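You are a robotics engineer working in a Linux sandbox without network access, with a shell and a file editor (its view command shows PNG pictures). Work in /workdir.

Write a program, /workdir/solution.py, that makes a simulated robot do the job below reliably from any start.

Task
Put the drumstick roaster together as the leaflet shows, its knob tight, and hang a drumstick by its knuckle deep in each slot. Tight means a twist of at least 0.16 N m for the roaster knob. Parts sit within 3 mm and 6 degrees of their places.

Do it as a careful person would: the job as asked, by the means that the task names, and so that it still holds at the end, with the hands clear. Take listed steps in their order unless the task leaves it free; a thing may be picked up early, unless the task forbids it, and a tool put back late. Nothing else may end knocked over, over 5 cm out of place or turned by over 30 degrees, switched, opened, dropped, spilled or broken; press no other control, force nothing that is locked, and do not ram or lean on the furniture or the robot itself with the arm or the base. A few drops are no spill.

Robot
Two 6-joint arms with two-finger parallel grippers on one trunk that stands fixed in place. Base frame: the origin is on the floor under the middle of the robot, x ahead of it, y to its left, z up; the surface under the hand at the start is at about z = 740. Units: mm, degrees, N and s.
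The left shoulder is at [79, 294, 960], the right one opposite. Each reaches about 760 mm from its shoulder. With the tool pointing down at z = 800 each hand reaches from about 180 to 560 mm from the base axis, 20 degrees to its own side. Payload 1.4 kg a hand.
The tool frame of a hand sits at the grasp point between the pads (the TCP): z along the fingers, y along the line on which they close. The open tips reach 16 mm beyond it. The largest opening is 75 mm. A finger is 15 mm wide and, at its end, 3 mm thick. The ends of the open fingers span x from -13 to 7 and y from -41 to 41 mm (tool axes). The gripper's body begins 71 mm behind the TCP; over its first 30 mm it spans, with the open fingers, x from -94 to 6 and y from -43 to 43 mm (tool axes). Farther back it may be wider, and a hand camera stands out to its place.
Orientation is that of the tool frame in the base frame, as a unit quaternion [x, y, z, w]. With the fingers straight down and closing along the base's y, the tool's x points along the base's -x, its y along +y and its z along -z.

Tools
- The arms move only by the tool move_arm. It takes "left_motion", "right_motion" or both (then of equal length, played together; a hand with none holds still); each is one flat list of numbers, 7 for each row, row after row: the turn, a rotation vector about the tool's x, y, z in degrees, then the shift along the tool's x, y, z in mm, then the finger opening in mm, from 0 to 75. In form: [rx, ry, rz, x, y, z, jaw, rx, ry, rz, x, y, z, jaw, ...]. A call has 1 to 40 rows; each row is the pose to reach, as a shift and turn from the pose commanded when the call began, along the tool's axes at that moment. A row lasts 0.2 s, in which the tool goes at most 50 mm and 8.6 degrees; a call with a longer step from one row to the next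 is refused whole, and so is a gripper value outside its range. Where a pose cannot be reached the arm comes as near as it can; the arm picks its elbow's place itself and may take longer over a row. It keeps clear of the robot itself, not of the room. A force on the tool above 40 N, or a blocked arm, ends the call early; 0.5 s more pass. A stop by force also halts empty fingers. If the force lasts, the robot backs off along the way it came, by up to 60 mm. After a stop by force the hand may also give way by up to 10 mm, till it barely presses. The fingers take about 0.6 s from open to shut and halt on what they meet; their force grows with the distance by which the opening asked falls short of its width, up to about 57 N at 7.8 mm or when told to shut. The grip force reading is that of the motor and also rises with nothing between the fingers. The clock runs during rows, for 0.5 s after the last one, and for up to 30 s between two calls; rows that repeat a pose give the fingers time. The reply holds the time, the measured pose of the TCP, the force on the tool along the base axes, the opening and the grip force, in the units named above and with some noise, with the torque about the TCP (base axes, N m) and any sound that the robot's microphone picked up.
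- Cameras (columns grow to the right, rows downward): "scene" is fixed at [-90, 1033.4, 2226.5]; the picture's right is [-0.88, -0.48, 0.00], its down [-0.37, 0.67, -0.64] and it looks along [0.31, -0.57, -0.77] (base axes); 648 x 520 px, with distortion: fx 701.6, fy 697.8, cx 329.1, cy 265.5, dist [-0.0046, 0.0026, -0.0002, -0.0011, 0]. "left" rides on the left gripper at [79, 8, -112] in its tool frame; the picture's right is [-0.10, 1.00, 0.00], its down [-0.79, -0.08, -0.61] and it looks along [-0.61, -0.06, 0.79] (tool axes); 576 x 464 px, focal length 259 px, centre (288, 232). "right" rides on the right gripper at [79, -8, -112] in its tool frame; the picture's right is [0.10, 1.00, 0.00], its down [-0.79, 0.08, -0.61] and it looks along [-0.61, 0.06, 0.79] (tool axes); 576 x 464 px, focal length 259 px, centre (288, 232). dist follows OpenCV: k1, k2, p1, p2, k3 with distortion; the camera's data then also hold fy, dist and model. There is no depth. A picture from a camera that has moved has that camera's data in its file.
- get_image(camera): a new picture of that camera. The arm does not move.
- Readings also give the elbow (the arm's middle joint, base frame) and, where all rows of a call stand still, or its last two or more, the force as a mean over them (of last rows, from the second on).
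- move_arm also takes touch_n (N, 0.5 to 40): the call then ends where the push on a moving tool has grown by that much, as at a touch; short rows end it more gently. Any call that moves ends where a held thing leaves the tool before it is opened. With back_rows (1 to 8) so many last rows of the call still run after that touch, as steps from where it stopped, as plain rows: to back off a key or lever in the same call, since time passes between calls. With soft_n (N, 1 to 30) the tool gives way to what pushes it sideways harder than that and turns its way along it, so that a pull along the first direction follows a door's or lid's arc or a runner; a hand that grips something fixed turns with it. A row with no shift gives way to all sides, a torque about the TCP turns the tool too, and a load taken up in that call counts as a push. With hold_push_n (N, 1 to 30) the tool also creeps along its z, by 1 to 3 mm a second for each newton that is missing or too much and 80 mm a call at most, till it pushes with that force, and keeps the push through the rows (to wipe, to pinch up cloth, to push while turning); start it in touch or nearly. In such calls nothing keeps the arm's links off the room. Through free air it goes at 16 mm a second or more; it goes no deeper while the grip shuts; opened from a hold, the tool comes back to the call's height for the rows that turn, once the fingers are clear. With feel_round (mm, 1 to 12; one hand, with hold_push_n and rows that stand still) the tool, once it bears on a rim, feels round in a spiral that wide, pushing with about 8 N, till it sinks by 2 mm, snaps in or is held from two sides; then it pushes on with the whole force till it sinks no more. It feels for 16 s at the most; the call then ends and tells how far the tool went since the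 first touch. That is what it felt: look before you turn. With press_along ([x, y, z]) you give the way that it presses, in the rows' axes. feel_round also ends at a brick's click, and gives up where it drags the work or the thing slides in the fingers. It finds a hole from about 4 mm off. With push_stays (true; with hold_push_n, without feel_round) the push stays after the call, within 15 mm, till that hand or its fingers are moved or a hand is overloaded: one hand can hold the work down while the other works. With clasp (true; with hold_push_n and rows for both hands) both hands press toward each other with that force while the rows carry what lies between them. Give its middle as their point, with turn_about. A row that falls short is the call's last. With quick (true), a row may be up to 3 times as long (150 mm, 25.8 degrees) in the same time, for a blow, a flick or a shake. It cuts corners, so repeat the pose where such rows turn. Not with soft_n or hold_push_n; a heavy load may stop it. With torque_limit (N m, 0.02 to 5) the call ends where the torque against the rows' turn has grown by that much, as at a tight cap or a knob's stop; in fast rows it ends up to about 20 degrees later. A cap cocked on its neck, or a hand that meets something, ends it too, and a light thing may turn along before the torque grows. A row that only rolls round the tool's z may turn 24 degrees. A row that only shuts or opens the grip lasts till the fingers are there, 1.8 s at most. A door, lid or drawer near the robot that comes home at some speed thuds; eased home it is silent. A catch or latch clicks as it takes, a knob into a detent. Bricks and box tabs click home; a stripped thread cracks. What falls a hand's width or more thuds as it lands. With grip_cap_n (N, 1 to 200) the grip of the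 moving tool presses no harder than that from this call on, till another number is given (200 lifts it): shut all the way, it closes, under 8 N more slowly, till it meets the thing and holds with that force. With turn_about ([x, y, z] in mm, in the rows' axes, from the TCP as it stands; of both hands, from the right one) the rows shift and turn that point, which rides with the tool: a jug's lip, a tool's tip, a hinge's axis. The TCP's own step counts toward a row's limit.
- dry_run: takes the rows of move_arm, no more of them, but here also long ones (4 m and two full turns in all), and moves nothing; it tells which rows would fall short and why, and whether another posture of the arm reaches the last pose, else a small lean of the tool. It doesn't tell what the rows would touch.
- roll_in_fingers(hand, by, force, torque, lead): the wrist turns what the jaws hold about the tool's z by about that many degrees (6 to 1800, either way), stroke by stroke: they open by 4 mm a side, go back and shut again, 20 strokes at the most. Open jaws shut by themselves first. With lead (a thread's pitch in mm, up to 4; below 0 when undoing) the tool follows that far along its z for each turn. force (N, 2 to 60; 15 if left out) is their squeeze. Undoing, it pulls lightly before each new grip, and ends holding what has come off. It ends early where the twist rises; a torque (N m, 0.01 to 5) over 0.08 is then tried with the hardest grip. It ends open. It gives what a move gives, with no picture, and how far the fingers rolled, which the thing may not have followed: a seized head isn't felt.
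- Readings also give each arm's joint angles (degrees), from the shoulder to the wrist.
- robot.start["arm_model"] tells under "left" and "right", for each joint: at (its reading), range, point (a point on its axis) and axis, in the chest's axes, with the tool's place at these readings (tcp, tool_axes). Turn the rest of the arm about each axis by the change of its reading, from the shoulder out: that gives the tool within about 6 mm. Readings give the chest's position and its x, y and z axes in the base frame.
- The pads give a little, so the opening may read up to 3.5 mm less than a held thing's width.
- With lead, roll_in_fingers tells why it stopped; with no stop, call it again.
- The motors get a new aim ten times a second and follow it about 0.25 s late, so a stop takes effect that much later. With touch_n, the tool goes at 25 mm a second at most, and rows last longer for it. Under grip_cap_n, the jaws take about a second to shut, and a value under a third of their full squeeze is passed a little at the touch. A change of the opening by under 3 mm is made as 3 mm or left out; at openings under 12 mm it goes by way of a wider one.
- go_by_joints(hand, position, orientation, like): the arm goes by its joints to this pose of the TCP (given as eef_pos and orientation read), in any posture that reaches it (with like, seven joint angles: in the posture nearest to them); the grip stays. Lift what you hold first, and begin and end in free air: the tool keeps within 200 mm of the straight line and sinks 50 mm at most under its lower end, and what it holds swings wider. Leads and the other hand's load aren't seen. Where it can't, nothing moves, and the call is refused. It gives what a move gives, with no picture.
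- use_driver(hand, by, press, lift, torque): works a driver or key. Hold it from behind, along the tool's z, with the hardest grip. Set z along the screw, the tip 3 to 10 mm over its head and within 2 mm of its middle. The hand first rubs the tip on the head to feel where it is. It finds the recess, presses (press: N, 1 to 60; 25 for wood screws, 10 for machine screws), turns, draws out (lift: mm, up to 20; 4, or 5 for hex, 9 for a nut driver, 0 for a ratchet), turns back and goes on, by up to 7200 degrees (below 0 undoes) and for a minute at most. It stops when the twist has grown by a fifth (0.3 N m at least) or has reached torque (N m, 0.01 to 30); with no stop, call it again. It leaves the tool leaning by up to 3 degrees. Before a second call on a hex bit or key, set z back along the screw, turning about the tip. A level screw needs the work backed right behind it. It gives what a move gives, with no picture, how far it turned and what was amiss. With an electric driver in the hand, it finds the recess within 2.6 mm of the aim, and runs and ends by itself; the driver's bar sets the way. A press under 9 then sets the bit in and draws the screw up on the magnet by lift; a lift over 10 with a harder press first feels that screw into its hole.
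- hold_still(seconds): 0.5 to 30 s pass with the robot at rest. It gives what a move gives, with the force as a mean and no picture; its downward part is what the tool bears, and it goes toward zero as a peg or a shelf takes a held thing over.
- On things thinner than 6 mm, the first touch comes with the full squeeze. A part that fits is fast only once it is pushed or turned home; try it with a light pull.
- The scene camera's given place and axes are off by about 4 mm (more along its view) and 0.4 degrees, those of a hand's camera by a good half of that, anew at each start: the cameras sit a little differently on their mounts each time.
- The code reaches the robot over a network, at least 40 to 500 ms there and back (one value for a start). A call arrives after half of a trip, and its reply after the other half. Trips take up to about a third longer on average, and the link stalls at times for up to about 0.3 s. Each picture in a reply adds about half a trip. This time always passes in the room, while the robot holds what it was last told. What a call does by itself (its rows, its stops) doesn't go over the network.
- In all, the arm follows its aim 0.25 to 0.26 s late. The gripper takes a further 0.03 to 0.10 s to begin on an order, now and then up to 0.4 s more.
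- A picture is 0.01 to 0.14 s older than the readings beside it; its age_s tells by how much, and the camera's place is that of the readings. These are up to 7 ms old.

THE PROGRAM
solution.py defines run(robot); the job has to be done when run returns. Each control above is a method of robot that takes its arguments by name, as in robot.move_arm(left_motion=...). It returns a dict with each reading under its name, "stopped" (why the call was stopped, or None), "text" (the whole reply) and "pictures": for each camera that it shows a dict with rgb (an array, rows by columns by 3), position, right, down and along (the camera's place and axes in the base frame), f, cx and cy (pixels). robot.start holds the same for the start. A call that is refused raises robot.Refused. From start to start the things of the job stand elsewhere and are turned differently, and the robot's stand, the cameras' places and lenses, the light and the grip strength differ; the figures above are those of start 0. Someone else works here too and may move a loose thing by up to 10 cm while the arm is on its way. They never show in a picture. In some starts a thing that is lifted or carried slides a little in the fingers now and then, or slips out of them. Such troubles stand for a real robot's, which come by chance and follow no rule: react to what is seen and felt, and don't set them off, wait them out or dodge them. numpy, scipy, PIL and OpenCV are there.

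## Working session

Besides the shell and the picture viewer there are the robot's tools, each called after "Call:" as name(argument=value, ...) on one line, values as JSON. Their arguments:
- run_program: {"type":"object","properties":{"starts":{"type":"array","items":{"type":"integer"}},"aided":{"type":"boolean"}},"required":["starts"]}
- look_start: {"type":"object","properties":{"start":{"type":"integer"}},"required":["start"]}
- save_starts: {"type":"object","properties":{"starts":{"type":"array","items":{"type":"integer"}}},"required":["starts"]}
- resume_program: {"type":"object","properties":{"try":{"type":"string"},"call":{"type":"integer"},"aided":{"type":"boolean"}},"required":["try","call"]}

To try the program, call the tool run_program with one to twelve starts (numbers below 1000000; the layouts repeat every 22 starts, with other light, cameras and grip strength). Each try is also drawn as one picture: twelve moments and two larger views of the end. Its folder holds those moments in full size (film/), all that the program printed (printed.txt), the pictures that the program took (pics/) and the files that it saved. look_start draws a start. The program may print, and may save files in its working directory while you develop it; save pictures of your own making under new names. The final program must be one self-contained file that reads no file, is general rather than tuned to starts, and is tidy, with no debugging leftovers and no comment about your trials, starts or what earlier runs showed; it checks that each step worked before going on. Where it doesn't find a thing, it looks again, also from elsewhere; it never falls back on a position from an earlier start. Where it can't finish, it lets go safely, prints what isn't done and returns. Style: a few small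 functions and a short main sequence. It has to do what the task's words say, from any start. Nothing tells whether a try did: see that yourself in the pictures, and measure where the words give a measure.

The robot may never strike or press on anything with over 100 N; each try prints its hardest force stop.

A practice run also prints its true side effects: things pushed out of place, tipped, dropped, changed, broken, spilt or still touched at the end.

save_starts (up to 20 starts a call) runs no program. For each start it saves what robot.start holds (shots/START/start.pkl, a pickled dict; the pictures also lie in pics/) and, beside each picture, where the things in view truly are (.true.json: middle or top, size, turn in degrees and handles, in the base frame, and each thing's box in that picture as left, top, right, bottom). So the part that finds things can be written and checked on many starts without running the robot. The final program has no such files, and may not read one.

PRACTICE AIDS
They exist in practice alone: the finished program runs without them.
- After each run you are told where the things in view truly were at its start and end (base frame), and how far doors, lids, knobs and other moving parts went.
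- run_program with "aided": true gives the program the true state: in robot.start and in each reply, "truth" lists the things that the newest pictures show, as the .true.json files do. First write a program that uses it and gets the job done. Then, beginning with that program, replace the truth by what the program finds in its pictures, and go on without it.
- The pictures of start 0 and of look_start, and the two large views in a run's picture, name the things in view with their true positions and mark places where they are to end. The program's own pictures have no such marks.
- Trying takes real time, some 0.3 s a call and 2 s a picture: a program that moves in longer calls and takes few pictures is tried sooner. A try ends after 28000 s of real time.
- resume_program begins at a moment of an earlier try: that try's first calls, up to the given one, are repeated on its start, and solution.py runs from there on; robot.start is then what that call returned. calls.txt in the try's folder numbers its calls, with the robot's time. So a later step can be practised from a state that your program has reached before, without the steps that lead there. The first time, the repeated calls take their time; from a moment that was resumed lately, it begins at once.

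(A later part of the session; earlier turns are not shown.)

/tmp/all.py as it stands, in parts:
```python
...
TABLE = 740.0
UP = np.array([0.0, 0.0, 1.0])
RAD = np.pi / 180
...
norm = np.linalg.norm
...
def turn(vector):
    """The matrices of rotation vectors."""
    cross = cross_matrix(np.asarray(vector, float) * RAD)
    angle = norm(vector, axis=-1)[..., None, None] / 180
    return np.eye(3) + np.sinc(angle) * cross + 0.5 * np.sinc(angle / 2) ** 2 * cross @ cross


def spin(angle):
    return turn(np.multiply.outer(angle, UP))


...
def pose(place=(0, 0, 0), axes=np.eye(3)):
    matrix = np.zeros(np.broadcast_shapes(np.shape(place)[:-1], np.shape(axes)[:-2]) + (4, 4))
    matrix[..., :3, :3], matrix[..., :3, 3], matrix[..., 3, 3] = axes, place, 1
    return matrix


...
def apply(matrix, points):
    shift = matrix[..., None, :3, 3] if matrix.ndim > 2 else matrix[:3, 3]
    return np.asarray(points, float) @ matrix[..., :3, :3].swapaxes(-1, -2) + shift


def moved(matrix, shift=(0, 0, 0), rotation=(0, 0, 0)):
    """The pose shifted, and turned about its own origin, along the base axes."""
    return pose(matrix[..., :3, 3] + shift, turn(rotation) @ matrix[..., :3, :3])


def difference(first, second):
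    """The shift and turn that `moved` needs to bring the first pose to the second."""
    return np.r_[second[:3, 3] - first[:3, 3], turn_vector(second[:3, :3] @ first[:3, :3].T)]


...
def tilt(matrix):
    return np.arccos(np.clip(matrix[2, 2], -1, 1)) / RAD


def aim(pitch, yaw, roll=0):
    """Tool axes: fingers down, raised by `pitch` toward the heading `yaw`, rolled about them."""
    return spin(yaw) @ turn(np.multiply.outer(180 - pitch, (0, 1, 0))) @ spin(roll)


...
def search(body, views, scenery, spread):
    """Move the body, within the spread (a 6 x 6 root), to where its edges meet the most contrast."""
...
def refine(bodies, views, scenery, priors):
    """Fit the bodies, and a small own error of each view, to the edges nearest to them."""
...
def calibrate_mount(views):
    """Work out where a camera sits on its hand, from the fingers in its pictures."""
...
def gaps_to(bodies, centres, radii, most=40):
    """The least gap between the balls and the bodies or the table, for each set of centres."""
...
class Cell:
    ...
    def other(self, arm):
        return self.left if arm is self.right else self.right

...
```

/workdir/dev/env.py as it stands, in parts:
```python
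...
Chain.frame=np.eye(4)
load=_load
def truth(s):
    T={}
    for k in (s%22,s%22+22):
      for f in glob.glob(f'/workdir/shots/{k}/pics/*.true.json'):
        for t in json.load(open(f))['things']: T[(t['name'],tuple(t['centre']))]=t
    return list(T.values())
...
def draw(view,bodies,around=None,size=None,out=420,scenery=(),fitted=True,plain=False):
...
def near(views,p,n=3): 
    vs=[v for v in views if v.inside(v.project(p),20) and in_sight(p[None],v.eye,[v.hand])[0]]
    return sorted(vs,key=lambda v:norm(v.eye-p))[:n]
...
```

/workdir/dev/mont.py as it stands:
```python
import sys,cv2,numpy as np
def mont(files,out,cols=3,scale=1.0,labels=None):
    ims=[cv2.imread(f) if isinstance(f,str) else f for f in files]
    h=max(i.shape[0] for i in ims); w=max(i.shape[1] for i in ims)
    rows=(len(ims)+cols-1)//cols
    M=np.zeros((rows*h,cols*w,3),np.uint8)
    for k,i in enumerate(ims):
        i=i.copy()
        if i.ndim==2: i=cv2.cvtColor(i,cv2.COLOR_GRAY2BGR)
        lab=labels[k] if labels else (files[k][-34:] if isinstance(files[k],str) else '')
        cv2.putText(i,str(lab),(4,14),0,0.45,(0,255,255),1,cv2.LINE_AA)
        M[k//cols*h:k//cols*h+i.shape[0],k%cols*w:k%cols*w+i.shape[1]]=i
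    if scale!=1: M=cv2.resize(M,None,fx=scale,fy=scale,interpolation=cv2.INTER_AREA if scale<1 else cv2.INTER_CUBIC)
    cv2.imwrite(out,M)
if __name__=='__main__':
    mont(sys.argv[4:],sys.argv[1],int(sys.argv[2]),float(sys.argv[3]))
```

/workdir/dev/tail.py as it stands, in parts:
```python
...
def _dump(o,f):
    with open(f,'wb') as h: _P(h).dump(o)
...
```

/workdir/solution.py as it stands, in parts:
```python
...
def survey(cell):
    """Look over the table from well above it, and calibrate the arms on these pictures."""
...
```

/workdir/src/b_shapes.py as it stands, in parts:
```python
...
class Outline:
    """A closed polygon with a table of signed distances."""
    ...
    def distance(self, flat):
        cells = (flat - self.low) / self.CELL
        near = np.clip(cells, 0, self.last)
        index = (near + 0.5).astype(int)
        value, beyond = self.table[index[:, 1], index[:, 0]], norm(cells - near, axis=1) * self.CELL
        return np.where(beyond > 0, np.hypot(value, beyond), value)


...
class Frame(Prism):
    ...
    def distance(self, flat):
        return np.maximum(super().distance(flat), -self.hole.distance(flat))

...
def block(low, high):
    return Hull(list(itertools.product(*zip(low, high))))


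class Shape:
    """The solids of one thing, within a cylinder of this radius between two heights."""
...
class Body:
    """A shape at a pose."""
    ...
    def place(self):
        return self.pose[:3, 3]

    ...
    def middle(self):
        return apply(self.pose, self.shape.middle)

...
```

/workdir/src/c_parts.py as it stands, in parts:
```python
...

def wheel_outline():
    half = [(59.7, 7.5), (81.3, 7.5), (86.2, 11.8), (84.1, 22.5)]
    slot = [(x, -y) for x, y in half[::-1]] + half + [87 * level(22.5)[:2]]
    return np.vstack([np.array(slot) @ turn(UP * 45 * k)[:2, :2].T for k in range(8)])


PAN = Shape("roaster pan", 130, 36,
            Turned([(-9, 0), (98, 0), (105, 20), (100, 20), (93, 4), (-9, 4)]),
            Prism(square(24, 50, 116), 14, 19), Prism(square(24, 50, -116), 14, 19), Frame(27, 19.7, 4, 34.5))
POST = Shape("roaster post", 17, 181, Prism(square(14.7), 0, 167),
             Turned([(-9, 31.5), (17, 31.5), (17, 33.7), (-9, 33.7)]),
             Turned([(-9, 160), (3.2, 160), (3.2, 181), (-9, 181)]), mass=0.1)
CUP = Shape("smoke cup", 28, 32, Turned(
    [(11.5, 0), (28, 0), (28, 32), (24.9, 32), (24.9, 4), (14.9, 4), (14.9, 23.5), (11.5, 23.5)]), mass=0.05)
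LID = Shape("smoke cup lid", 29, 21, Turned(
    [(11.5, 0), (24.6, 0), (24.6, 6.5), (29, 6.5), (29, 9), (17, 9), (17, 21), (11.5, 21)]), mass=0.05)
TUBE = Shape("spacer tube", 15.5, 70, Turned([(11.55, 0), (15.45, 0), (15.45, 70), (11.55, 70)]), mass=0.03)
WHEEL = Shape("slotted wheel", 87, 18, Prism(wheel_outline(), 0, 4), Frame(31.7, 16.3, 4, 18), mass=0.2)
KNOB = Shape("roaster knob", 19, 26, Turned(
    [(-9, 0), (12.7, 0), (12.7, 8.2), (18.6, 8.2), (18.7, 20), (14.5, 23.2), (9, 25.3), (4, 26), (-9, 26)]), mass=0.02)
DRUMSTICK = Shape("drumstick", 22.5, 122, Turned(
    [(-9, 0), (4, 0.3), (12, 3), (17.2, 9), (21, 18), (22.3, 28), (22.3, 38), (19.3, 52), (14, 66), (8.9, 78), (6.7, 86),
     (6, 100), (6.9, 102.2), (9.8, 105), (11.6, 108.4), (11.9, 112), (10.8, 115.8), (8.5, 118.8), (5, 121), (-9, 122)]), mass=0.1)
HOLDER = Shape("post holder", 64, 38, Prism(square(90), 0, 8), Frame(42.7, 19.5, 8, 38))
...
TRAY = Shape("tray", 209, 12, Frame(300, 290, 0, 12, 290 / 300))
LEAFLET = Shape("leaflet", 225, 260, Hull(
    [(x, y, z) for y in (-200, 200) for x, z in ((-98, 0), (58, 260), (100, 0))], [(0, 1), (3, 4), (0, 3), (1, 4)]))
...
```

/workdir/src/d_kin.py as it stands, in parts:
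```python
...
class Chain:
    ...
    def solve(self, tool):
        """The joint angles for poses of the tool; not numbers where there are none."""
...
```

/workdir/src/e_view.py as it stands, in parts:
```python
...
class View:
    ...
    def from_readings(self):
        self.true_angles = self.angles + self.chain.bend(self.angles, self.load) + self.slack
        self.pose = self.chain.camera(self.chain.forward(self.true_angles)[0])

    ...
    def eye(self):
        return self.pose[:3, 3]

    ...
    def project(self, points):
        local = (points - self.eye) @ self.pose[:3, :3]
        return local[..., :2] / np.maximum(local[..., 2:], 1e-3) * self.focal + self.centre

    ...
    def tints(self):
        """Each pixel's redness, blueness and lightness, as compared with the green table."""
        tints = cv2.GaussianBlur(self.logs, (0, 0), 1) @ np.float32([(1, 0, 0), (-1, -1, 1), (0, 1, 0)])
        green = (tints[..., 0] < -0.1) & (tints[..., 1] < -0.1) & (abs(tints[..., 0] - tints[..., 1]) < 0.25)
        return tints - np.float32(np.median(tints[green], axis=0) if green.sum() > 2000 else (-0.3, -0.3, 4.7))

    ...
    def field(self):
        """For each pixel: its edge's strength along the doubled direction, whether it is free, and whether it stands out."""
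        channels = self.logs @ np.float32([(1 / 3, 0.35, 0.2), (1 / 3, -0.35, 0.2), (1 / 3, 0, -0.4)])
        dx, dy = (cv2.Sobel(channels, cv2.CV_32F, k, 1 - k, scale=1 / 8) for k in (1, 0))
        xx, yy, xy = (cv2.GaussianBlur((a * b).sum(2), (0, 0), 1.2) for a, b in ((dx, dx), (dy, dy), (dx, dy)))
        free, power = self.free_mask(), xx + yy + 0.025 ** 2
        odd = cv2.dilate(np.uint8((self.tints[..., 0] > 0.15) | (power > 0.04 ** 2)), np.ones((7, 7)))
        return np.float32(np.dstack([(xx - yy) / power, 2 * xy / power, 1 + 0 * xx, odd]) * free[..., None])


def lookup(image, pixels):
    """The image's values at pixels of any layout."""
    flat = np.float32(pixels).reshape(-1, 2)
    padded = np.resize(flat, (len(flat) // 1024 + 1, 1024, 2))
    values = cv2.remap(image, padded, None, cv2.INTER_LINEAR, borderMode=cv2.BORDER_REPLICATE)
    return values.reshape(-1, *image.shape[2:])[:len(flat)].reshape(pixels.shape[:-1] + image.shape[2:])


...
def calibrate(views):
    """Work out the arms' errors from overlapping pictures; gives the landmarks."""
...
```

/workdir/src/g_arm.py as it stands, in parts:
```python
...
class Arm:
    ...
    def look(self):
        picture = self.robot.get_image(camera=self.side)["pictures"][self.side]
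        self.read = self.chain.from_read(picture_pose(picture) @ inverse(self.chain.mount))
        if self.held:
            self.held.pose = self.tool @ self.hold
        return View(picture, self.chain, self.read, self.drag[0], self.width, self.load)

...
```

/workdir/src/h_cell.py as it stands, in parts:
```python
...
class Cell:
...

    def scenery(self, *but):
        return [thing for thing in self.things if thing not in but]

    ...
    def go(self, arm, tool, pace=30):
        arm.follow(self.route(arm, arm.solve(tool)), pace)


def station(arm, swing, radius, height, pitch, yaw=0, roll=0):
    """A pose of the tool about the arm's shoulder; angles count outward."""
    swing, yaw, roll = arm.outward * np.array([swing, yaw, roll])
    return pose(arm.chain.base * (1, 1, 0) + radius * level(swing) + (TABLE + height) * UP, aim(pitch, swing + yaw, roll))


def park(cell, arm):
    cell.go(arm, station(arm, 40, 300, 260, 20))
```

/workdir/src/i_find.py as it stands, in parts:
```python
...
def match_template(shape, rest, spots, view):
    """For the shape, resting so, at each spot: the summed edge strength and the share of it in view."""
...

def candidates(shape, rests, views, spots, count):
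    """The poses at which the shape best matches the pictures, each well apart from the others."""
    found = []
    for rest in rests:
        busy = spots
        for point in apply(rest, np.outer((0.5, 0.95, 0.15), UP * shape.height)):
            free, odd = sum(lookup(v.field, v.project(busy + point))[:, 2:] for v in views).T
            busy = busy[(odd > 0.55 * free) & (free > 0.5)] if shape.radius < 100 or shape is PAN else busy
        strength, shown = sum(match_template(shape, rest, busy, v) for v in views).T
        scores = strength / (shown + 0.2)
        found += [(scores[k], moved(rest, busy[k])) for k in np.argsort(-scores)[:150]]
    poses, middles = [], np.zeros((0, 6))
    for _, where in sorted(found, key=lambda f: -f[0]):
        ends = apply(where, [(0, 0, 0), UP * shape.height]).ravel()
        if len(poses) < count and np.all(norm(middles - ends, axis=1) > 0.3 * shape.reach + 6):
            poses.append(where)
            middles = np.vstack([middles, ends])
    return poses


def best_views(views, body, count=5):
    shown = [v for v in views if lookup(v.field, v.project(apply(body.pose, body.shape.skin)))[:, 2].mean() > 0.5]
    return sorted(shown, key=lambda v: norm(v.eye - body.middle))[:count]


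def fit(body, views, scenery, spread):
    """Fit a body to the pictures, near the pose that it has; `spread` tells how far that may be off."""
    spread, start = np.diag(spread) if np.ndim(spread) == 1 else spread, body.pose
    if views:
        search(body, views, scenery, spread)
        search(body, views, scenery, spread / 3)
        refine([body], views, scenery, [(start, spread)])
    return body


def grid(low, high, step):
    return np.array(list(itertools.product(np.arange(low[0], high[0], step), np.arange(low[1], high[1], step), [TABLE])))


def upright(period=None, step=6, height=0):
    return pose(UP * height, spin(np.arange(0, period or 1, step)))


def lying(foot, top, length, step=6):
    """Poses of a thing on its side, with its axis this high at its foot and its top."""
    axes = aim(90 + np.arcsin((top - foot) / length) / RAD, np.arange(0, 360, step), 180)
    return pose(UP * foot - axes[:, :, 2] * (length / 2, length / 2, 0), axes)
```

View /workdir/start0/pics/000_scene.png

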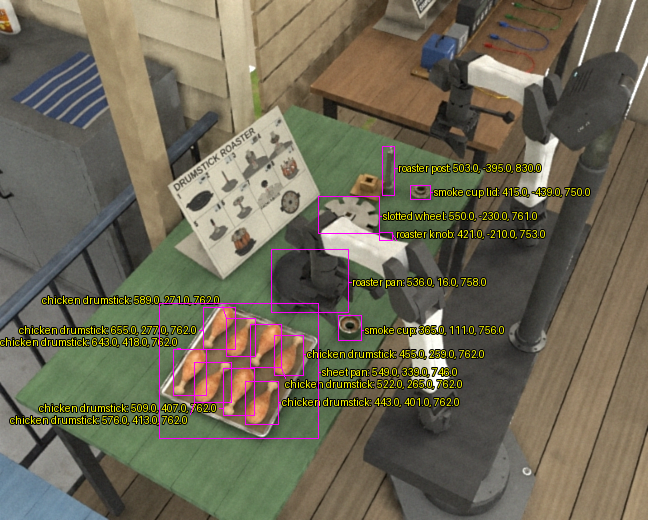

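```bash
cd /workdir; cat > dev/t16.py <<'E'
from env import *
for s in range(22):
    T=truth(s); d={}
    for t in T: d.setdefault(t['name'],[]).append(t)
    f=lambda n:'%d,%d/%d'%(*d[n][0]['centre'][:2],d[n][0]['yaw']) if n in d else '?'
    g=lambda n:'%d,%d'%(*d[n][0]['centre'][:2],) if n in d else '?'
    print(s,'pan',f('roaster pan'),'post',f('roaster post'),'cup',g('smoke cup'),'lid',g('smoke cup lid'),'tube',g('spacer tube'),'wh',f('slotted wheel'),'knob',g('roaster knob'),'tray',f('sheet pan'),'hold',g('post holder'))
print([ (t['name'],t['centre'],t['yaw'],t['tilt'],t.get('size')) for t in truth(0) if 'drum' in t['name']][:8])
print(set(t['name'] for s in range(22) for t in truth(s)))
E
cd dev && python t16.py; ls /workdir/viz | head -50
```

```text
0 pan 536,16/-94 post 503,-395/95 cup 365,111 lid 415,-439 tube 362,-116 wh 550,-230/-90 knob 421,-210 tray 549,339/-85 hold 560,-382
1 pan 433,-153/6 post 588,-519/-172 cup 324,-366 lid 486,-663 tube 373,-446 wh 500,-380/-90 knob 282,-501 tray 427,148/-93 hold 520,-520
2 pan 561,-83/22 post 465,-548/-55 cup 380,-546 lid 405,-421 tube 716,-560 wh 550,-330/-90 knob 354,-276 tray 496,278/-115 hold 570,-470
3 pan 570,20/-90 post 546,-469/33 cup 413,-71 lid 489,-448 tube 494,-199 wh 672,-216/-87 knob 412,-246 tray 514,371/-83 hold ?
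4 pan 499,-90/-94 post 524,-552/103 cup 441,-575 lid 333,-214 tube 427,-297 wh 550,-330/-90 knob 424,-479 tray ? hold 570,-470
5 pan 545,-133/-95 post 539,-617/66 cup 380,-454 lid 373,-290 tube 345,-157 wh 550,-380/-90 knob 462,-528 tray 465,192/-98 hold ?
6 pan 531,-18/87 post 316,-408/-32 cup 415,-348 lid 342,-197 tube 482,-446 wh 583,-270/1 knob 446,-521 tray 507,322/-106 hold 570,-420
7 pan 470,-80/-90 post 284,-375/107 cup 299,-292 lid 323,-556 tube 293,-466 wh 469,-315/95 knob 430,-561 tray 442,259/-89 hold ?
8 pan 521,-86/-85 post 424,-499/-112 cup 386,-275 lid 356,-388 tube 572,-594 wh 550,-330/-90 knob 489,-466 tray ? hold 570,-470
9 pan 498,-186/-95 post 542,-738/-163 cup 318,-123 lid 303,-460 tube 319,-576 wh 500,-430/-90 knob 281,-262 tray 459,157/-102 hold 512,-587
10 pan 571,-39/-166 post 346,-281/72 cup 346,-112 lid 621,-557 tube 412,-269 wh 563,-275/-91 knob 427,-460 tray 508,327/-70 hold ?
11 pan 476,12/10 post 440,-421/-172 cup 406,-186 lid 335,-307 tube 406,-346 wh 550,-230/-90 knob 377,-459 tray ? hold 570,-370
12 pan 524,-72/-91 post 670,-174/-150 cup 344,-174 lid 312,-314 tube 351,-475 wh 465,-323/-92 knob 523,-588 tray 494,250/-86 hold ?
13 pan 546,-181/95 post 465,-395/-106 cup 388,-429 lid 427,-539 tube 416,-628 wh 606,-425/-87 knob 512,-649 tray ? hold 620,-570
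14 pan 558,-54/-9 post 308,-421/-4 cup 492,-519 lid 326,-210 tube 315,-96 wh 550,-280/-90 knob 357,-487 tray 533,281/-95 hold 570,-420
15 pan 515,-85/86 post 329,-446/179 cup 333,-98 lid 342,-244 tube 349,-559 wh 550,-330/-90 knob 520,-603 tray ? hold 570,-470
16 pan 482,-164/3 post 597,-632/-61 cup 374,-466 lid 301,-567 tube 377,-313 wh 552,-401/-80 knob 550,-702 tray ? hold 520,-570
17 pan 458,16/-84 post 557,-434/-118 cup 365,-171 lid 338,-314 tube 257,-297 wh 500,-230/-90 knob 331,-435 tray 449,337/-89 hold 490,-403
18 pan 504,-159/3 post 342,-603/116 cup 295,-62 lid 353,-518 tube 302,-239 wh 502,-376/-91 knob 364,-318 tray ? hold ?
19 pan 453,-179/-97 post 472,-606/-94 cup 350,-414 lid 319,-510 tube 289,-227 wh 500,-430/-90 knob 295,-619 tray ? hold ?
20 pan 533,-41/85 post 425,-309/-121 cup 327,-26 lid 467,-550 tube 351,-377 wh 550,-280/-90 knob 384,-448 tray 510,299/-98 hold ?
21 pan 554,25/-93 post 613,-386/-92 cup 372,-213 lid 362,-444 tube 402,-347 wh 542,-220/-85 knob 491,-486 tray ? hold 559,-376
[('chicken drumstick', [443.0, 401.0, 762.0], 163.0, 97, [45.0, 43.0, 122.0]), ('chicken drumstick', [509.0, 407.0, 762.0], -14.0, 97, [45.0, 43.0, 122.0]), ('chicken drumstick', [576.0, 413.0, 762.0], 159.0, 97, [45.0, 43.0, 122.0]), ('chicken drumstick', [643.0, 418.0, 762.0], -14.0, 97, [45.0, 43.0, 122.0]), ('chicken drumstick', [455.0, 259.0, 762.0], 164.0, 97, [45.0, 43.0, 122.0]), ('chicken drumstick', [522.0, 265.0, 762.0], -20.0, 97, [45.0, 43.0, 122.0]), ('chicken drumstick', [589.0, 271.0, 762.0], 167.0, 97, [45.0, 43.0, 122.0]), ('chicken drumstick', [655.0, 277.0, 762.0], -18.0, 97, [45.0, 43.0, 122.0])]
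{'smoke cup lid', 'chicken skewer', 'sheet pan', 'smoke cup', 'roaster knob', 'post holder', 'wheel rest', 'slotted wheel', 'chicken drumstick', 'spacer tube', 'roaster pan', 'roaster post'}
cal7.pkl
m1.png
m2.png
```

```bash
cd /workdir; python - <<'E'
import re
s=open('src/i_find.py').read()
a=s.index('def candidates(')
s=s[:a]+'''def best_views(views, body, count=5):
    shown = [v for v in views if lookup(v.field, v.project(apply(body.pose, body.shape.skin)))[:, 2].mean() > 0.5]
    return sorted(shown, key=lambda v: norm(v.eye - body.middle))[:count]


def fit(body, views, scenery, spread):
    """Fit a body to the pictures, near the pose that it has; `spread` tells how far that may be off."""
    spread, start = np.diag(spread) if np.ndim(spread) == 1 else spread, body.pose
    body.support = 0
    if views:
        search(body, views, scenery, spread)
        search(body, views, scenery, spread / 3)
        refine([body], views, scenery, [(start, spread)])
    return body


def standing(period=1, step=1, height=0):
    return pose(UP * height, spin(np.arange(0, period, step)))


def lying(foot, top, length, step, period=360):
    """Poses of a thing on its side, with its axis this high at its foot and its top."""
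    axes = aim(90 + np.arcsin((top - foot) / length) / RAD, np.arange(0, period, step), 180)
    return pose(UP * foot - axes[:, :, 2] * (length / 2, length / 2, 0), axes)


def overturned(shape, period=1, step=1):
    return pose(UP * shape.height, spin(np.arange(0, period, step)) @ turn((180, 0, 0)))


# How each thing usually rests, and how else it may.
RESTS = {PAN: [standing(180, 20)],
         WHEEL: [standing(90, 5, 12), standing(90, 5), overturned(WHEEL, 45, 5)],
         LEAFLET: [standing(360, 3)[np.r_[-12:13]]],
         DRUMSTICK: [lying(29, 14, 122, 10)],
         TRAY: [standing(180, 3)],
         HOLDER: [standing(90, 8)],
         POST: [standing(90, 18), lying(18, 7, 181, 4)],
         CUP: [standing(), overturned(CUP), lying(28, 28, 32, 12)],
         LID: [standing(), overturned(LID), lying(22, 7.5, 21, 12)],
         TUBE: [standing(), lying(15.5, 15.5, 70, 8, 180)],
         KNOB: [standing(), overturned(KNOB), lying(18.6, 18.6, 26, 15)]}


class Scan:
    """Pictures of the whole table, with maps of where things stand out from it."""
    LOW, STEP = np.array([180, -880]), 3

    def __init__(self, views):
        self.views, self.maps = views, {}
        self.cells = np.mgrid[:250, :510].reshape(2, -1).T
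        self.spots = np.c_[self.LOW + self.STEP * self.cells, np.full(len(self.cells), TABLE)]
        bare = cv2.morphologyEx(np.uint8(self.share(0, 3) < 0.4), cv2.MORPH_OPEN, np.ones((5, 5)))
        _, patches, sizes, _ = cv2.connectedComponentsWithStats(cv2.dilate(bare, np.ones((9, 9))))
        bare = (bare > 0) & (patches == 1 + sizes[1:, 4].argmax())
        self.top = Outline(cv2.boxPoints(cv2.minAreaRect(np.float32(self.spots[bare.ravel(), :2]))))

    def share(self, height, channel):
        """For each spot, at this height: the share of the views in which that channel of the field is set."""
        key = 4 * round(height / 4), channel
        if key not in self.maps:
            free, marked = sum(lookup(v.field, v.project(self.spots + UP * key[0]))[:, [2, channel]] for v in self.views).T
            self.maps[key] = np.where(free > 0.5, marked / np.maximum(free, 0.5), np.nan).reshape(250, 510)
        return self.maps[key]

    def candidates(self, shape, rests, known, count, within=None):
        """The poses at which the shape best matches the pictures, each well apart from the others."""
        stride, found = 1 if shape.radius < 40 and shape is not DRUMSTICK else 2, []
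        spots = self.spots[(self.cells % stride == 0).all(1)]
        spots = spots[(self.top.distance(spots[:, :2]) < 0) & (within(spots) if within else True)]
        middles = spots + apply(rests[0], shape.middle)
        spots = spots[gaps_to(known, middles[:, None] + UP, 0) > min(shape.radius / 3, middles[0, 2] - TABLE)]
        for rest in rests:
            busy = spots
            for point in apply(rest, np.outer((0.2, 0.4, 0.6) if shape is DRUMSTICK else (0.15, 0.5, 0.95), UP * shape.height)):
                cells = np.clip(((busy[:, :2] + point[:2] - self.LOW) / self.STEP).round().astype(int), 0, (249, 509))
                busy = busy[self.share(point[2], 4 if shape is DRUMSTICK else 3)[tuple(cells.T)] > 0.55]
            strength, shown = sum(match_template(shape, rest, busy, v) for v in self.views).T
            scores = strength / (shown + 0.2)
            found += [(scores[k], moved(rest, busy[k])) for k in np.argsort(-scores)[:150]]
        poses, middles = [], np.zeros((0, 6))
        for _, where in sorted(found, key=lambda f: -f[0]):
            ends = apply(where, [(0, 0, 0), UP * shape.height]).ravel()
            if len(poses) < count and np.all(norm(middles - ends, axis=1) > 0.3 * shape.reach + 6):
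                poses.append(where)
                middles = np.vstack([middles, ends])
        return poses

    def find(self, shape, rests, known, count=3, within=None):
        """Bodies of this shape that fit the pictures, the best first."""
        bodies = [Body(shape, where) for where in self.candidates(shape, rests, known, count, within)]
        lean = 2 if shape in (WHEEL, DRUMSTICK) or tilt(rests[0]) > 5 else 0.4
        for body in bodies:
            fit(body, best_views(self.views, body), known, (4, 4, 3, lean, lean, 6 if shape is PAN else 3))
        return sorted(bodies, key=lambda body: -body.support)
'''
open('src/i_find.py','w').write(s)
s=open('src/e_view.py').read()
s=s.replace('''whether it is free, and whether it stands out."""''','''whether it is free, stands out, and is meat."""''')
s=s.replace('''        return np.float32(np.dstack([(xx - yy) / power, 2 * xy / power, 1 + 0 * xx, odd]) * free[..., None])''','''        meat = (self.tints[..., 0] > 0.45) & (self.tints[..., 0] - self.tints[..., 1] > 0.4)
        return np.float32(np.dstack([(xx - yy) / power, 2 * xy / power, 1 + 0 * xx, odd, meat]) * free[..., None])''')
s=s.rstrip('\n')+'\n\n\n'
open('src/e_view.py','w').write(s)
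E
cat > dev/t15.py <<'E'
from env import *
s=int(sys.argv[1]); cell,views,marks=load(glob.glob(f'/workdir/runs/01[02]_start{s}/survey.pkl')[0])
F=pose(UP*6)
for a in cell.arms: a.chain.frame=F
for v in views: v.from_readings()
t=time.time(); sc=Scan(views); print(time.time()-t,sc.top.corners)
ims=[np.nan_to_num(sc.share(*k),nan=.5)[::-1,::-1]*255 for k in((0,3),(20,3),(24,4))]
cv2.imwrite('/workdir/viz/m1.png',np.vstack(ims))
known=[]
for sh,rs in RESTS.items():
  for r in rs[:2 if sh is POST else 1]:
    t=time.time(); B=sc.find(sh,r,known,12 if sh is DRUMSTICK else 3); print(sh.name,round(time.time()-t,1),[(b.middle.round().astype(int).tolist(),round(float(b.support),2)) for b in B])
    known+=[b for b in B[:8 if sh is DRUMSTICK else 1] if b.support>.45]
E
cd dev; python t15.py 0
```

```text
1.1644275188446045 [[ 275.    625.82]
 [ 296.64 -607.27]
 [ 922.34 -596.29]
 [ 900.71  636.8 ]]
roaster pan 6.3 [([534, 23, 757], 0.56), ([560, -221, 755], 0.27), ([802, 50, 753], 0.22)]
slotted wheel 8.0 [([548, -223, 762], 0.75), ([587, 402, 764], 0.22), ([562, 369, 760], 0.22)]
leaflet 0.3 []
drumstick 2.7 [([447, 264, 764], 0.69), ([578, 279, 763], 0.67), ([496, 413, 766], 0.65), ([432, 405, 765], 0.64), ([565, 419, 761], 0.64), ([641, 288, 763], 0.63), ([629, 427, 763], 0.6), ([512, 273, 764], 0.57), ([646, 287, 760], 0.57), ([643, 425, 759], 0.44), ([655, 285, 760], 0.41), ([584, 289, 764], 0.38)]
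tray 28.7 [([543, 346, 745], 0.54), ([414, 338, 744], 0.32), ([485, 340, 750], 0.31)]
post holder 3.0 [([563, -374, 757], 0.67), ([729, -241, 758], 0.26), ([355, 110, 759], 0.26)]
roaster post 7.7 [([508, -389, 826], 0.68), ([912, -279, 832], 0.27), ([909, -501, 829], 0.17)]
roaster post 54.5 [([408, 287, 740], 0.34), ([407, 324, 752], 0.34), ([410, 290, 752], 0.32)]
smoke cup 1.4 [([361, 116, 757], 0.62), ([361, 115, 757], 0.62), ([420, -433, 757], 0.36)]
smoke cup lid 1.2 [([419, -433, 750], 0.69), ([360, 116, 748], 0.44), ([421, -207, 750], 0.33)]
spacer tube 1.3 [([362, -113, 777], 0.64), ([280, 596, 775], 0.33), ([281, 580, 773], 0.33)]
roaster knob 1.3 [([421, -205, 754], 0.74), ([420, -442, 749], 0.38), ([356, 117, 753], 0.37)][ WARN:0@1.884] global loadsave.cpp:1063 imwrite_ Unsupported depth image for selected encoder is fallbacked to CV_8U.
```

View /workdir/viz/m1.png

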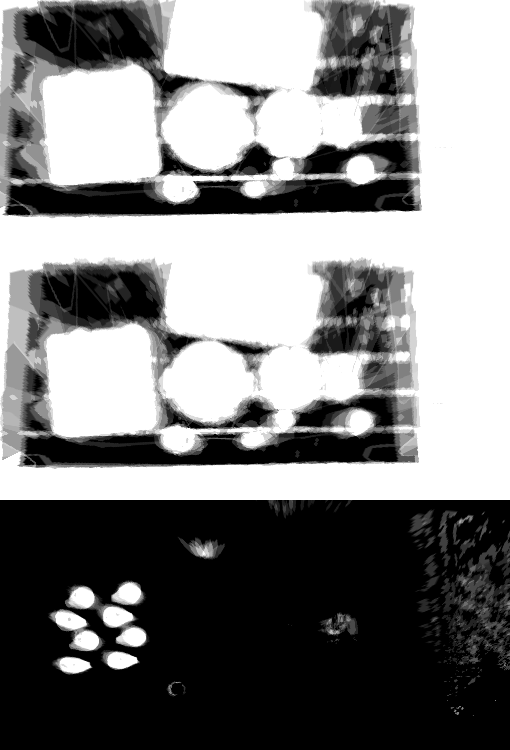

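```bash
cd /workdir/dev; cat > t16.py <<'E'
from env import *
for s in range(22):
    for t in truth(s):
        if 'skewer' in t['name']: print(s,t['centre'],t['size'],end=';')
print()
for s in (0,2,3,9,19):
    cell,views,marks=load(glob.glob(f'/workdir/runs/01[02]_start{s}/survey.pkl')[0])
    m=marks[(marks[:,0]>250)&(marks[:,0]<900)&(abs(marks[:,1])<800)]
    print(s,len(marks),len(m),np.histogram(m[:,2],np.arange(722,760,2))[0])
E
python t16.py
```

```text
19 [430.0, 794.0, 759.0] [23.0, 23.0, 200.0];
0 365 294 [ 0  1  2  1  0  3  3  3  4  2  6  9 11  7  6  8  4  7]
2 340 301 [ 4  1  3  0  5  8  4  4  5  3  1  9 10 15 12  9  6  6]
3 316 217 [ 1  2  3  3  4  3  3  6  3  7  9  8  6  8  5  7 10  9]
9 251 194 [ 1  0  0  1  3  1  3  0  3  0  7  1  5  7 11  8  3  3]
19 505 459 [ 1  0  2  3  6  2  5  7  9  5  9 16 10  6  8  6  6 14]
```

```bash
cd /workdir; python - <<'E'
s=open('src/i_find.py').read()
s=s.replace('''            for point in apply(rest, np.outer((0.2, 0.4, 0.6) if shape is DRUMSTICK else (0.15, 0.5, 0.95), UP * shape.height)):
''','''            shares = {DRUMSTICK: (0.15, 0.35, 0.55), LEAFLET: (0.05,)}.get(shape, (0.15, 0.5, 0.95))
            for point in apply(rest, np.outer(shares, UP * shape.height)):
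''')
s+='''

STATIONS = np.array([(48, 300, 250, 8, 0, 0), (42, 380, 260, 32, -35, 0), (22, 250, 270, 0, 0, -30), (12, 370, 250, 30, 30, 10),
                     (-8, 270, 250, 4, 0, 30), (-12, 380, 270, 36, -25, -15), (-38, 300, 250, 6, 0, -15),
                     (-42, 400, 250, 30, 30, 10), (-48, 420, 280, 40, -10, 25)])
UNSEEN = Body(Shape("unseen", 1000, 190, block((230, -900, 0), (900, 900, 185))), pose(TABLE * UP))


def survey(cell, swing=0):
    """Pictures of the whole table, from well above it."""
    known, views = cell.things, []
    for arm in cell.arms:
        park(cell, arm)
    cell.things = known + [UNSEEN]
    try:
        for arm in cell.arms:
            for where in STATIONS[2 if arm is cell.left else 0:]:
                cell.go(arm, station(arm, where[0] + swing, *where[1:]))
                views.append(arm.look())
            park(cell, arm)
    finally:
        cell.things = known
    return views


def overlap(first, second):
    """How deep one body reaches into another."""
    return -first.distance(apply(second.pose, second.shape.skin)).min()


def take_stock(cell, scan, shapes):
    """Look in the scan for those of these things that aren't known."""
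    for shape in shapes:
        missing, found = (SLOTS if shape is DRUMSTICK else 1) - len(cell.all(shape)), []
        middle = np.mean([body.middle for body in cell.all(DRUMSTICK)], axis=0) if shape is TRAY and cell.all(DRUMSTICK) else None
        within = None if middle is None else lambda spots: norm(spots - middle, axis=1) < 45
        for rests in RESTS[shape]:
            if sum(body.support > 0.55 for body in found) < missing:
                found += scan.find(shape, rests, cell.things, 2 + 2 * missing, within)
        for body in sorted(found, key=lambda body: -body.support):
            if missing and body.support > 0.42 and (shape.radius > 100 or all(overlap(body, b) < 7 for b in cell.all(shape))):
                cell.things.append(body)
                missing -= 1


def level_frame(cell, views):
    """Shift and tilt the arms' frame so that the things found stand on the table's top."""
    feet = np.array([b.place for b in cell.things if b.shape in (PAN, HOLDER, TRAY, CUP, LID, TUBE, KNOB) and tilt(b.pose) < 5])
    middle = feet.mean(0)
    terms, heights, weights = np.c_[feet[:, :2] - middle[:2], np.ones(len(feet))], feet[:, 2] - TABLE, np.ones(len(feet))
    for _ in range(5):
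        plane = np.linalg.solve(terms.T * weights @ terms + np.diag([100 ** 2, 100 ** 2, 0]), terms.T * weights @ heights)
        weights = 1 / (1 + (heights - terms @ plane) ** 2)
    change = pose(middle - UP * plane[2], turn(np.array([-plane[1], plane[0], 0]) / RAD)) @ pose(-middle)
    for body in cell.things:
        body.pose = change @ body.pose
    for arm in cell.arms:
        arm.chain.frame = change @ arm.chain.frame
    for view in views:
        view.from_readings()


def get_bearings(cell):
    """Calibrate the arms and find the things on the table."""
    views = survey(cell)
    for arm in cell.arms:
        calibrate_mount([view for view in views if view.chain is arm.chain])
    calibrate(views)
    for shapes in ([PAN], RESTS):
        take_stock(cell, Scan(views), shapes)
        level_frame(cell, views)
    cell.scan = Scan(views)


'''
s=s.replace('''         HOLDER: [standing(90, 8)],
         POST: [standing(90, 18), lying(18, 7, 181, 4)],
         CUP: [standing(), overturned(CUP), lying(28, 28, 32, 12)],
         LID: [standing(), overturned(LID), lying(22, 7.5, 21, 12)],
         TUBE: [standing(), lying(15.5, 15.5, 70, 8, 180)],
         KNOB: [standing(), overturned(KNOB), lying(18.6, 18.6, 26, 15)]}''','''         HOLDER: [standing(90, 8)],
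         KNOB: [standing(), overturned(KNOB), lying(18.6, 18.6, 26, 15)],
         TUBE: [standing(), lying(15.5, 15.5, 70, 8, 180)],
         CUP: [standing(), overturned(CUP), lying(28, 28, 32, 12)],
         LID: [standing(), overturned(LID), lying(22, 7.5, 21, 12)],
         POST: [standing(90, 18), standing(90, 18, 8), lying(18, 7, 181, 4)]}''')
s=s.replace("(4, 4, 3, lean, lean, 6 if shape is PAN else 3)","(4, 4, 5 if shape is PAN else 3, lean, lean, 6 if shape is PAN else 3)")
open('src/i_find.py','w').write(s)
s=open('src/h_cell.py').read()
s=s.replace('''    def scenery(self''','''    def all(self, shape):
        return [thing for thing in self.things if thing.shape is shape]

    def scenery(self''')
open('src/h_cell.py','w').write(s)
s=open('src/c_parts.py').read()
s=s.replace('''def wheel_outline''','''SLOTS = 8


def wheel_outline''')
open('src/c_parts.py','w').write(s)
E
cat > dev/t15.py <<'E'
from env import *
import env
s=int(sys.argv[1]); cell,views,marks=load(glob.glob(f'/workdir/runs/01[02]_start{s}/survey.pkl')[0])
cell.things=[]
for v in views: v.from_readings()
for shapes in ([PAN], RESTS):
    sc=Scan(views)
    for sh in shapes:
        t=time.time(); take_stock(cell,sc,[sh]); print(sh.name,round(time.time()-t,1),[(b.place.round().astype(int).tolist(),round(float(b.support),2)) for b in cell.all(sh)])
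    level_frame(cell,views)
print([round(float(b.place[2]),1) for b in cell.things]); print(difference(np.eye(4),cell.left.chain.frame))
cell.scan=Scan(views); _dump(cell,f'/workdir/viz/cell{s}.pkl')
E
cd dev; python t15.py 19 > /tmp/o1 & python t15.py 9 >/tmp/o2; wait; cat /tmp/o1 /tmp/o2
```

```text
roaster pan 8.1 [([459, -178, 730], 0.56)]
roaster pan 0.0 [([459, -178, 740], 0.56)]
slotted wheel 10.6 [([503, -429, 754], 0.66)]
leaflet 0.3 []
drumstick 6.6 [([553, 280, 772], 0.73), ([546, 137, 771], 0.7), ([619, 162, 771], 0.69), ([552, 138, 767], 0.69), ([417, 279, 772], 0.68), ([618, 19, 769], 0.67), ([418, 136, 771], 0.66), ([485, 18, 770], 0.65)]
tray 3.8 [([523, 147, 737], 0.57)]
post holder 4.9 [([440, -623, 740], 0.63)]
roaster knob 2.1 [([301, -620, 742], 0.67)]
spacer tube 2.0 [([295, -226, 741], 0.67)]
smoke cup 2.3 [([356, -414, 739], 0.62)]
smoke cup lid 1.7 [([325, -510, 740], 0.65)]
roaster post 8.9 [([479, -607, 743], 0.57)]
[741.3, 755.2, 775.4, 774.2, 774.5, 769.9, 774.3, 772.3, 772.8, 771.8, 739.5, 739.7, 740.7, 740.6, 739.2, 739.7, 743.5]
[ 6.04  1.69  7.5   0.13 -0.47  0.  ]
roaster pan 10.8 [([507, -171, 735], 0.66)]
roaster pan 0.0 [([507, -171, 740], 0.66)]
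slotted wheel 11.9 [([513, -414, 754], 0.75)]
leaflet 0.6 []
drumstick 6.9 [([560, 166, 769], 0.76), ([533, 26, 768], 0.75), ([561, 167, 769], 0.74), ([486, 157, 768], 0.74), ([400, 51, 769], 0.74), ([518, 295, 770], 0.74), ([384, 319, 771], 0.74), ([482, 155, 772], 0.72)]
tray 2.7 [([458, 172, 739], 0.62)]
post holder 4.9 [([531, -571, 739], 0.75)]
roaster knob 2.4 [([291, -253, 742], 0.77)]
spacer tube 2.3 [([338, -565, 741], 0.7)]
smoke cup 2.8 [([325, -113, 740], 0.73)]
smoke cup lid 1.5 [([319, -450, 741], 0.76)]
roaster post 75.7 [([342, 240, 754], 0.44)]
[740.5, 754.5, 770.5, 768.4, 770.0, 769.1, 769.0, 771.1, 771.2, 772.9, 739.8, 739.5, 740.9, 739.9, 739.5, 740.2, 753.4]
[ 4.82  0.72  2.68  0.06 -0.38  0.  ]Traceback (most recent call last):
  File "/workdir/dev/t15.py", line 12, in <module>
    cell.scan=Scan(views); _dump(cell,f'/workdir/viz/cell{s}.pkl')
                           ^^^^^
NameError: name '_dump' is not defined
Traceback (most recent call last):
  File "/workdir/dev/t15.py", line 12, in <module>
    cell.scan=Scan(views); _dump(cell,f'/workdir/viz/cell{s}.pkl')
                           ^^^^^
NameError: name '_dump' is not defined
```

```bash
cd /workdir; python - <<'E'
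s=open('src/i_find.py').read()
a=s.index('    def candidates('); b=s.index('            strength, shown = sum(match')
s=s[:a]+'''    def clear_of(self, bodies):
        """A map of the spots on the table that these bodies don't cover."""
        clear = np.uint8(self.top.distance(self.spots[:, :2]) < 20).reshape(self.SIZE)
        for body in bodies:
            cells = (apply(body.pose, body.shape.skin)[:, :2] - self.LOW) / self.STEP
            hull = cv2.convexHull(np.int32(cells[:, ::-1]))
            cv2.polylines(cv2.fillConvexPoly(clear, hull, 0), [hull], True, 0, 3)
        return clear > 0

    def at(self, image, points):
        cells = ((points[..., :2] - self.LOW) / self.STEP).round().astype(int)
        return image[tuple(np.clip(cells, 0, np.subtract(self.SIZE, 1)).T)].T

    def candidates(self, shape, rests, area, count):
        """The poses in the area at which the shape best matches the pictures, each well apart from the others."""
        stride, found = 1 if shape.radius < 40 and shape is not DRUMSTICK else 2, []
        spots = self.spots[(self.cells % stride == 0).all(1) & area.ravel()]
        shares = {DRUMSTICK: (0.15, 0.35, 0.55), LEAFLET: (0.05,)}.get(shape, (0.15, 0.5, 0.95))
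        for rest in rests:
            busy = spots
            for point in apply(rest, np.outer(shares, UP * shape.height)):
                busy = busy[self.at(area & (self.share(point[2], 4 if shape is DRUMSTICK else 3) > 0.55), busy + point)]
'''+s[b:]
s=s.replace('''    LOW, STEP = np.array([180, -880]), 3''','''    LOW, SIZE, STEP = np.array([180, -880]), (250, 510), 3''')
s=s.replace("np.mgrid[:250, :510].reshape(2, -1).T","np.indices(self.SIZE).reshape(2, -1).T").replace(".reshape(250, 510)",".reshape(self.SIZE)")
s=s.replace("def find(self, shape, rests, known, count=3, within=None):","def find(self, shape, rests, area, known, count):").replace("self.candidates(shape, rests, known, count, within)","self.candidates(shape, rests, area, count)")
a=s.index('def overlap('); b=s.index('def level_frame')
s=s[:a]+'''def take_stock(cell, scan, shapes):
    """Look in the scan for those of these things that aren't known: first on the bare table, then on other things."""
    for shape in shapes:
        missing, found = (SLOTS if shape is DRUMSTICK else 1) - len(cell.all(shape)), []
        small = [body for body in cell.things if body.shape.radius < 40]
        areas = [scan.clear_of([b for b in cell.things if b.shape is not TRAY or shape is not DRUMSTICK]), scan.clear_of(small)]
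        if shape is TRAY and cell.all(DRUMSTICK):
            middle = np.median([body.middle for body in cell.all(DRUMSTICK)], axis=0)
            areas.insert(0, (norm(scan.spots - middle, axis=1) < 60).reshape(scan.SIZE))
        for area, rests in itertools.product(areas, RESTS[shape]):
            if sum(body.support > (0.42 if shape.radius > 100 else 0.55) for body in found) < missing:
                found = distinct(found + scan.find(shape, rests, area, cell.things, 1 + 2 * missing))
        cell.things += [body for body in found if body.support > 0.42][:missing]


def distinct(bodies):
    """The bodies, the best borne out first, without those that are another one over again."""
    kept = []
    for body in sorted(bodies, key=lambda body: -body.support):
        if all(norm(body.middle - other.middle) > body.shape.radius for other in kept):
            kept.append(body)
    return kept


'''+s[b:]
s=s.replace('''        """Bodies of this shape that fit the pictures, the best first."""''','''        """Bodies of this shape, fitted to the pictures."""''').replace("        return sorted(bodies, key=lambda body: -body.support)\n","        return bodies\n")
open('src/i_find.py','w').write(s)
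E
sed -i 's/^load=_load/load=_load; dump=_dump/' dev/env.py; sed -i 's/_dump(/dump(/; s/^print(\[round/print(sc.top.corners.ravel()); print([round/' dev/t15.py
cd dev; python t15.py 3 > /tmp/o1 & python t15.py 9 >/tmp/o2; wait; cat /tmp/o1 /tmp/o2
```

```text
roaster pan 7.8 [([568, 32, 735], 0.69)]
roaster pan 0.0 [([568, 32, 740], 0.69)]
slotted wheel 29.8 []
leaflet 6.9 [([421, 226, 743], 0.55)]
drumstick 6.0 []
tray 23.6 []
post holder 4.6 []
roaster knob 1.7 [([416, -238, 743], 0.8)]
spacer tube 1.9 [([499, -190, 740], 0.77)]
smoke cup 1.7 [([414, -63, 740], 0.76)]
smoke cup lid 0.9 [([499, -437, 741], 0.74)]
roaster post 10.2 [([603, -424, 758], 0.57)]
[ 330.09  295.84  354.37 -592.89  561.75 -587.23  537.47  301.5 ]
[740.2, 743.2, 743.0, 739.5, 739.9, 740.1, 757.3]
[ 0.32  1.34  4.39  0.1  -0.03  0.  ]
roaster pan 8.2 [([507, -171, 735], 0.66)]
roaster pan 0.0 [([507, -171, 740], 0.66)]
slotted wheel 13.7 [([513, -414, 754], 0.75)]
leaflet 19.2 [([784, -31, 740], 0.67)]
drumstick 5.0 [([560, 166, 769], 0.76), ([532, 26, 768], 0.75), ([486, 157, 768], 0.74), ([400, 51, 769], 0.74), ([518, 295, 770], 0.74), ([384, 319, 771], 0.73), ([430, 189, 771], 0.71), ([357, 179, 771], 0.7)]
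tray 4.0 [([458, 168, 739], 0.61)]
post holder 3.9 [([531, -571, 740], 0.74)]
roaster knob 1.3 [([291, -253, 742], 0.76)]
spacer tube 1.2 [([338, -565, 741], 0.71)]
smoke cup 1.8 [([325, -113, 740], 0.73)]
smoke cup lid 1.4 [([319, -451, 741], 0.76)]
roaster post 92.3 [([334, 262, 759], 0.46)]
[ 237.  452.  237. -799.  870. -799.  870.  452.]
[740.6, 754.4, 741.8, 770.9, 769.0, 769.5, 769.4, 771.8, 771.8, 771.5, 771.3, 739.6, 739.6, 741.2, 739.9, 739.8, 740.1, 759.7]
[ 4.01  1.35  3.49  0.11 -0.31  0.  ]
```

```bash
cd /workdir/dev; cat > t16.py <<'E'
from env import *
ims=[]
for s in (3,9):
    cell=load(f'/workdir/viz/cell{s}.pkl'); sc=cell.scan
    ims.append(np.hstack([np.uint8(np.nan_to_num(sc.share(*k),nan=.5)[::-1,::-1]*255) for k in((0,3),(12,3))]))
print([t for t in truth(9) if t['name']=='roaster post'][0])
p=np.array([560,-725,752.]); vs=near(sc.views,p,4); b=Body(POST,pose(p-UP*90))
row=np.hstack([draw(v,[b],out=255,size=150,plain=True) for v in vs]); row=np.pad(row,((0,0),(0,1020-row.shape[1]),(0,0)))
cv2.imwrite('/workdir/viz/m1.png',np.vstack([np.dstack([np.vstack(ims)]*3),row]))
E
python t16.py
```

```text
{'name': 'roaster post', 'centre': [542.0, -738.0, 754.0], 'size': [34.0, 34.0, 181.0], 'yaw': -163.0, 'tilt': 93, 'foot_top_z': [726.0, 782.0]}
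```

View /workdir/viz/m1.png

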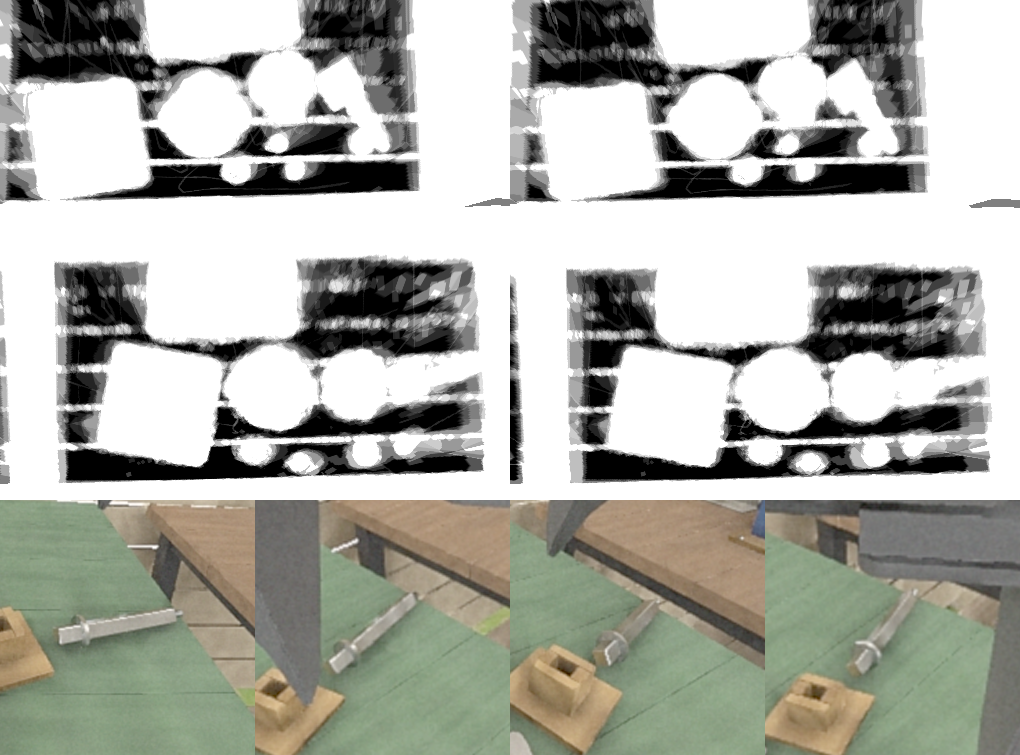

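```bash
cd /workdir; python - <<'E'
s=open('src/i_find.py').read()
a=s.index("        bare = cv2.morph"); b=s.index("    def share(")
s=s[:a]+'''        self.bare = cv2.morphologyEx(np.uint8(self.share(0, 3) < 0.4), cv2.MORPH_OPEN, np.ones((7, 7))) > 0
        self.top = Outline(cv2.boxPoints(cv2.minAreaRect(np.float32(self.spots[self.bare.ravel(), :2]))))

'''+s[b:]
s=s.replace('''         LEAFLET: [standing(360, 3)[np.r_[-12:13]]],
         DRUMSTICK: [lying(29, 14, 122, 10)],
         TRAY: [standing(180, 3)],
''','''         DRUMSTICK: [lying(29, 14, 122, 10)],
         TRAY: [standing(180, 3)],
         LEAFLET: [standing(360, 4)[np.r_[-8:9]]],
''').replace("< 20).reshape","< 40).reshape")
open('src/i_find.py','w').write(s)
E
cd dev; cat > t16.py <<'E'
from env import *
for s in (3,9):
    cell=load(f'/workdir/viz/cell{s}.pkl'); sc=Scan(cell.scan.views); print(sc.top.corners.ravel())
known=[b for b in cell.things if b.shape is not POST]
area=sc.clear_of(known)
t=time.time()
C=sc.candidates(POST,RESTS[POST][2],area,8); print(time.time()-t)
for P in C:
    b=Body(POST,P); m=b.middle; fit(b,best_views(sc.views,b),known,(4,4,3,2,2,3)); print(m,b.middle,b.support,len(best_views(sc.views,b)))
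E
python t16.py
```

```text
[ 330. -586.  927. -586.  927.  626.  330.  626.]
[ 230.08  447.19  263.62 -793.98  907.66 -776.58  874.12  464.6 ]
13.45660924911499
[219.  281.  752.5] [219.08 281.58 745.53] 0.366605393708924 4
[ 561.  -721.   752.5] [ 560.01 -720.93  749.07] 0.4559628412919772 5
[222.  212.  752.5] [220.95 208.72 741.85] 0.3725112272360819 4
[228.  -67.  752.5] [227.77 -60.67 746.88] 0.3932031246851475 5
[219.  257.  752.5] [219.76 255.   745.78] 0.3645602057754839 4
[228.  -61.  752.5] [227.73 -59.87 749.04] 0.4077937084533037 5
[ 228.  -100.   752.5] [229.2  -98.73 751.48] 0.3889726450679984 4
[228.  -37.  752.5] [227.28 -39.41 746.24] 0.3835324439272774 5
```

```bash
cd /workdir; python - <<'E'
s=open('src/i_find.py').read()
s=s.replace('''        """A map of the spots on the table that these bodies don't cover."""
        clear = np.uint8(self.top.distance(self.spots[:, :2]) < 40).reshape(self.SIZE)''','''        """A map of the spots that these bodies don't cover."""
        clear = np.ones(self.SIZE, np.uint8)''')
s=s.replace("& area.ravel()]","& area.ravel() & (self.top.distance(self.spots[:, :2]) < 0)]")
open('src/i_find.py','w').write(s)
E
cd dev; cat > t16.py <<'E'
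from env import *
cell=load(f'/workdir/viz/cell9.pkl'); sc=Scan(cell.scan.views)
known=[b for b in cell.things if b.shape is not POST]
area=sc.clear_of(known)
t=time.time()
C=sc.candidates(POST,RESTS[POST][2],area,3); print(time.time()-t)
for P in C[::-1]:
    b=Body(POST,P); m=b.middle; vs=best_views(sc.views,b); fit(b,vs,known,(4,4,3,2,2,3)); print(m,b.middle,b.support,tilt(b.pose),b.pose[2,:3])
cv2.imwrite('/workdir/viz/m1.png',np.hstack([draw(v,[b],out=400) for v in vs[:3]]))
E
python t16.py
```

```text
10.168743133544922
[663.   29.  752.5] [670.59  27.34 752.29] 0.37561685564542785 95.36510071073849 [ 1.    0.02 -0.09]
[663.   -1.  752.5] [672.96   3.86 750.71] 0.39739520746300405 95.58807549563134 [ 0.99  0.03 -0.1 ]
[ 561.  -721.   752.5] [ 559.82 -720.54  749.48] 0.44719893050128345 94.51913390712221 [ 1.   -0.01 -0.08]
```

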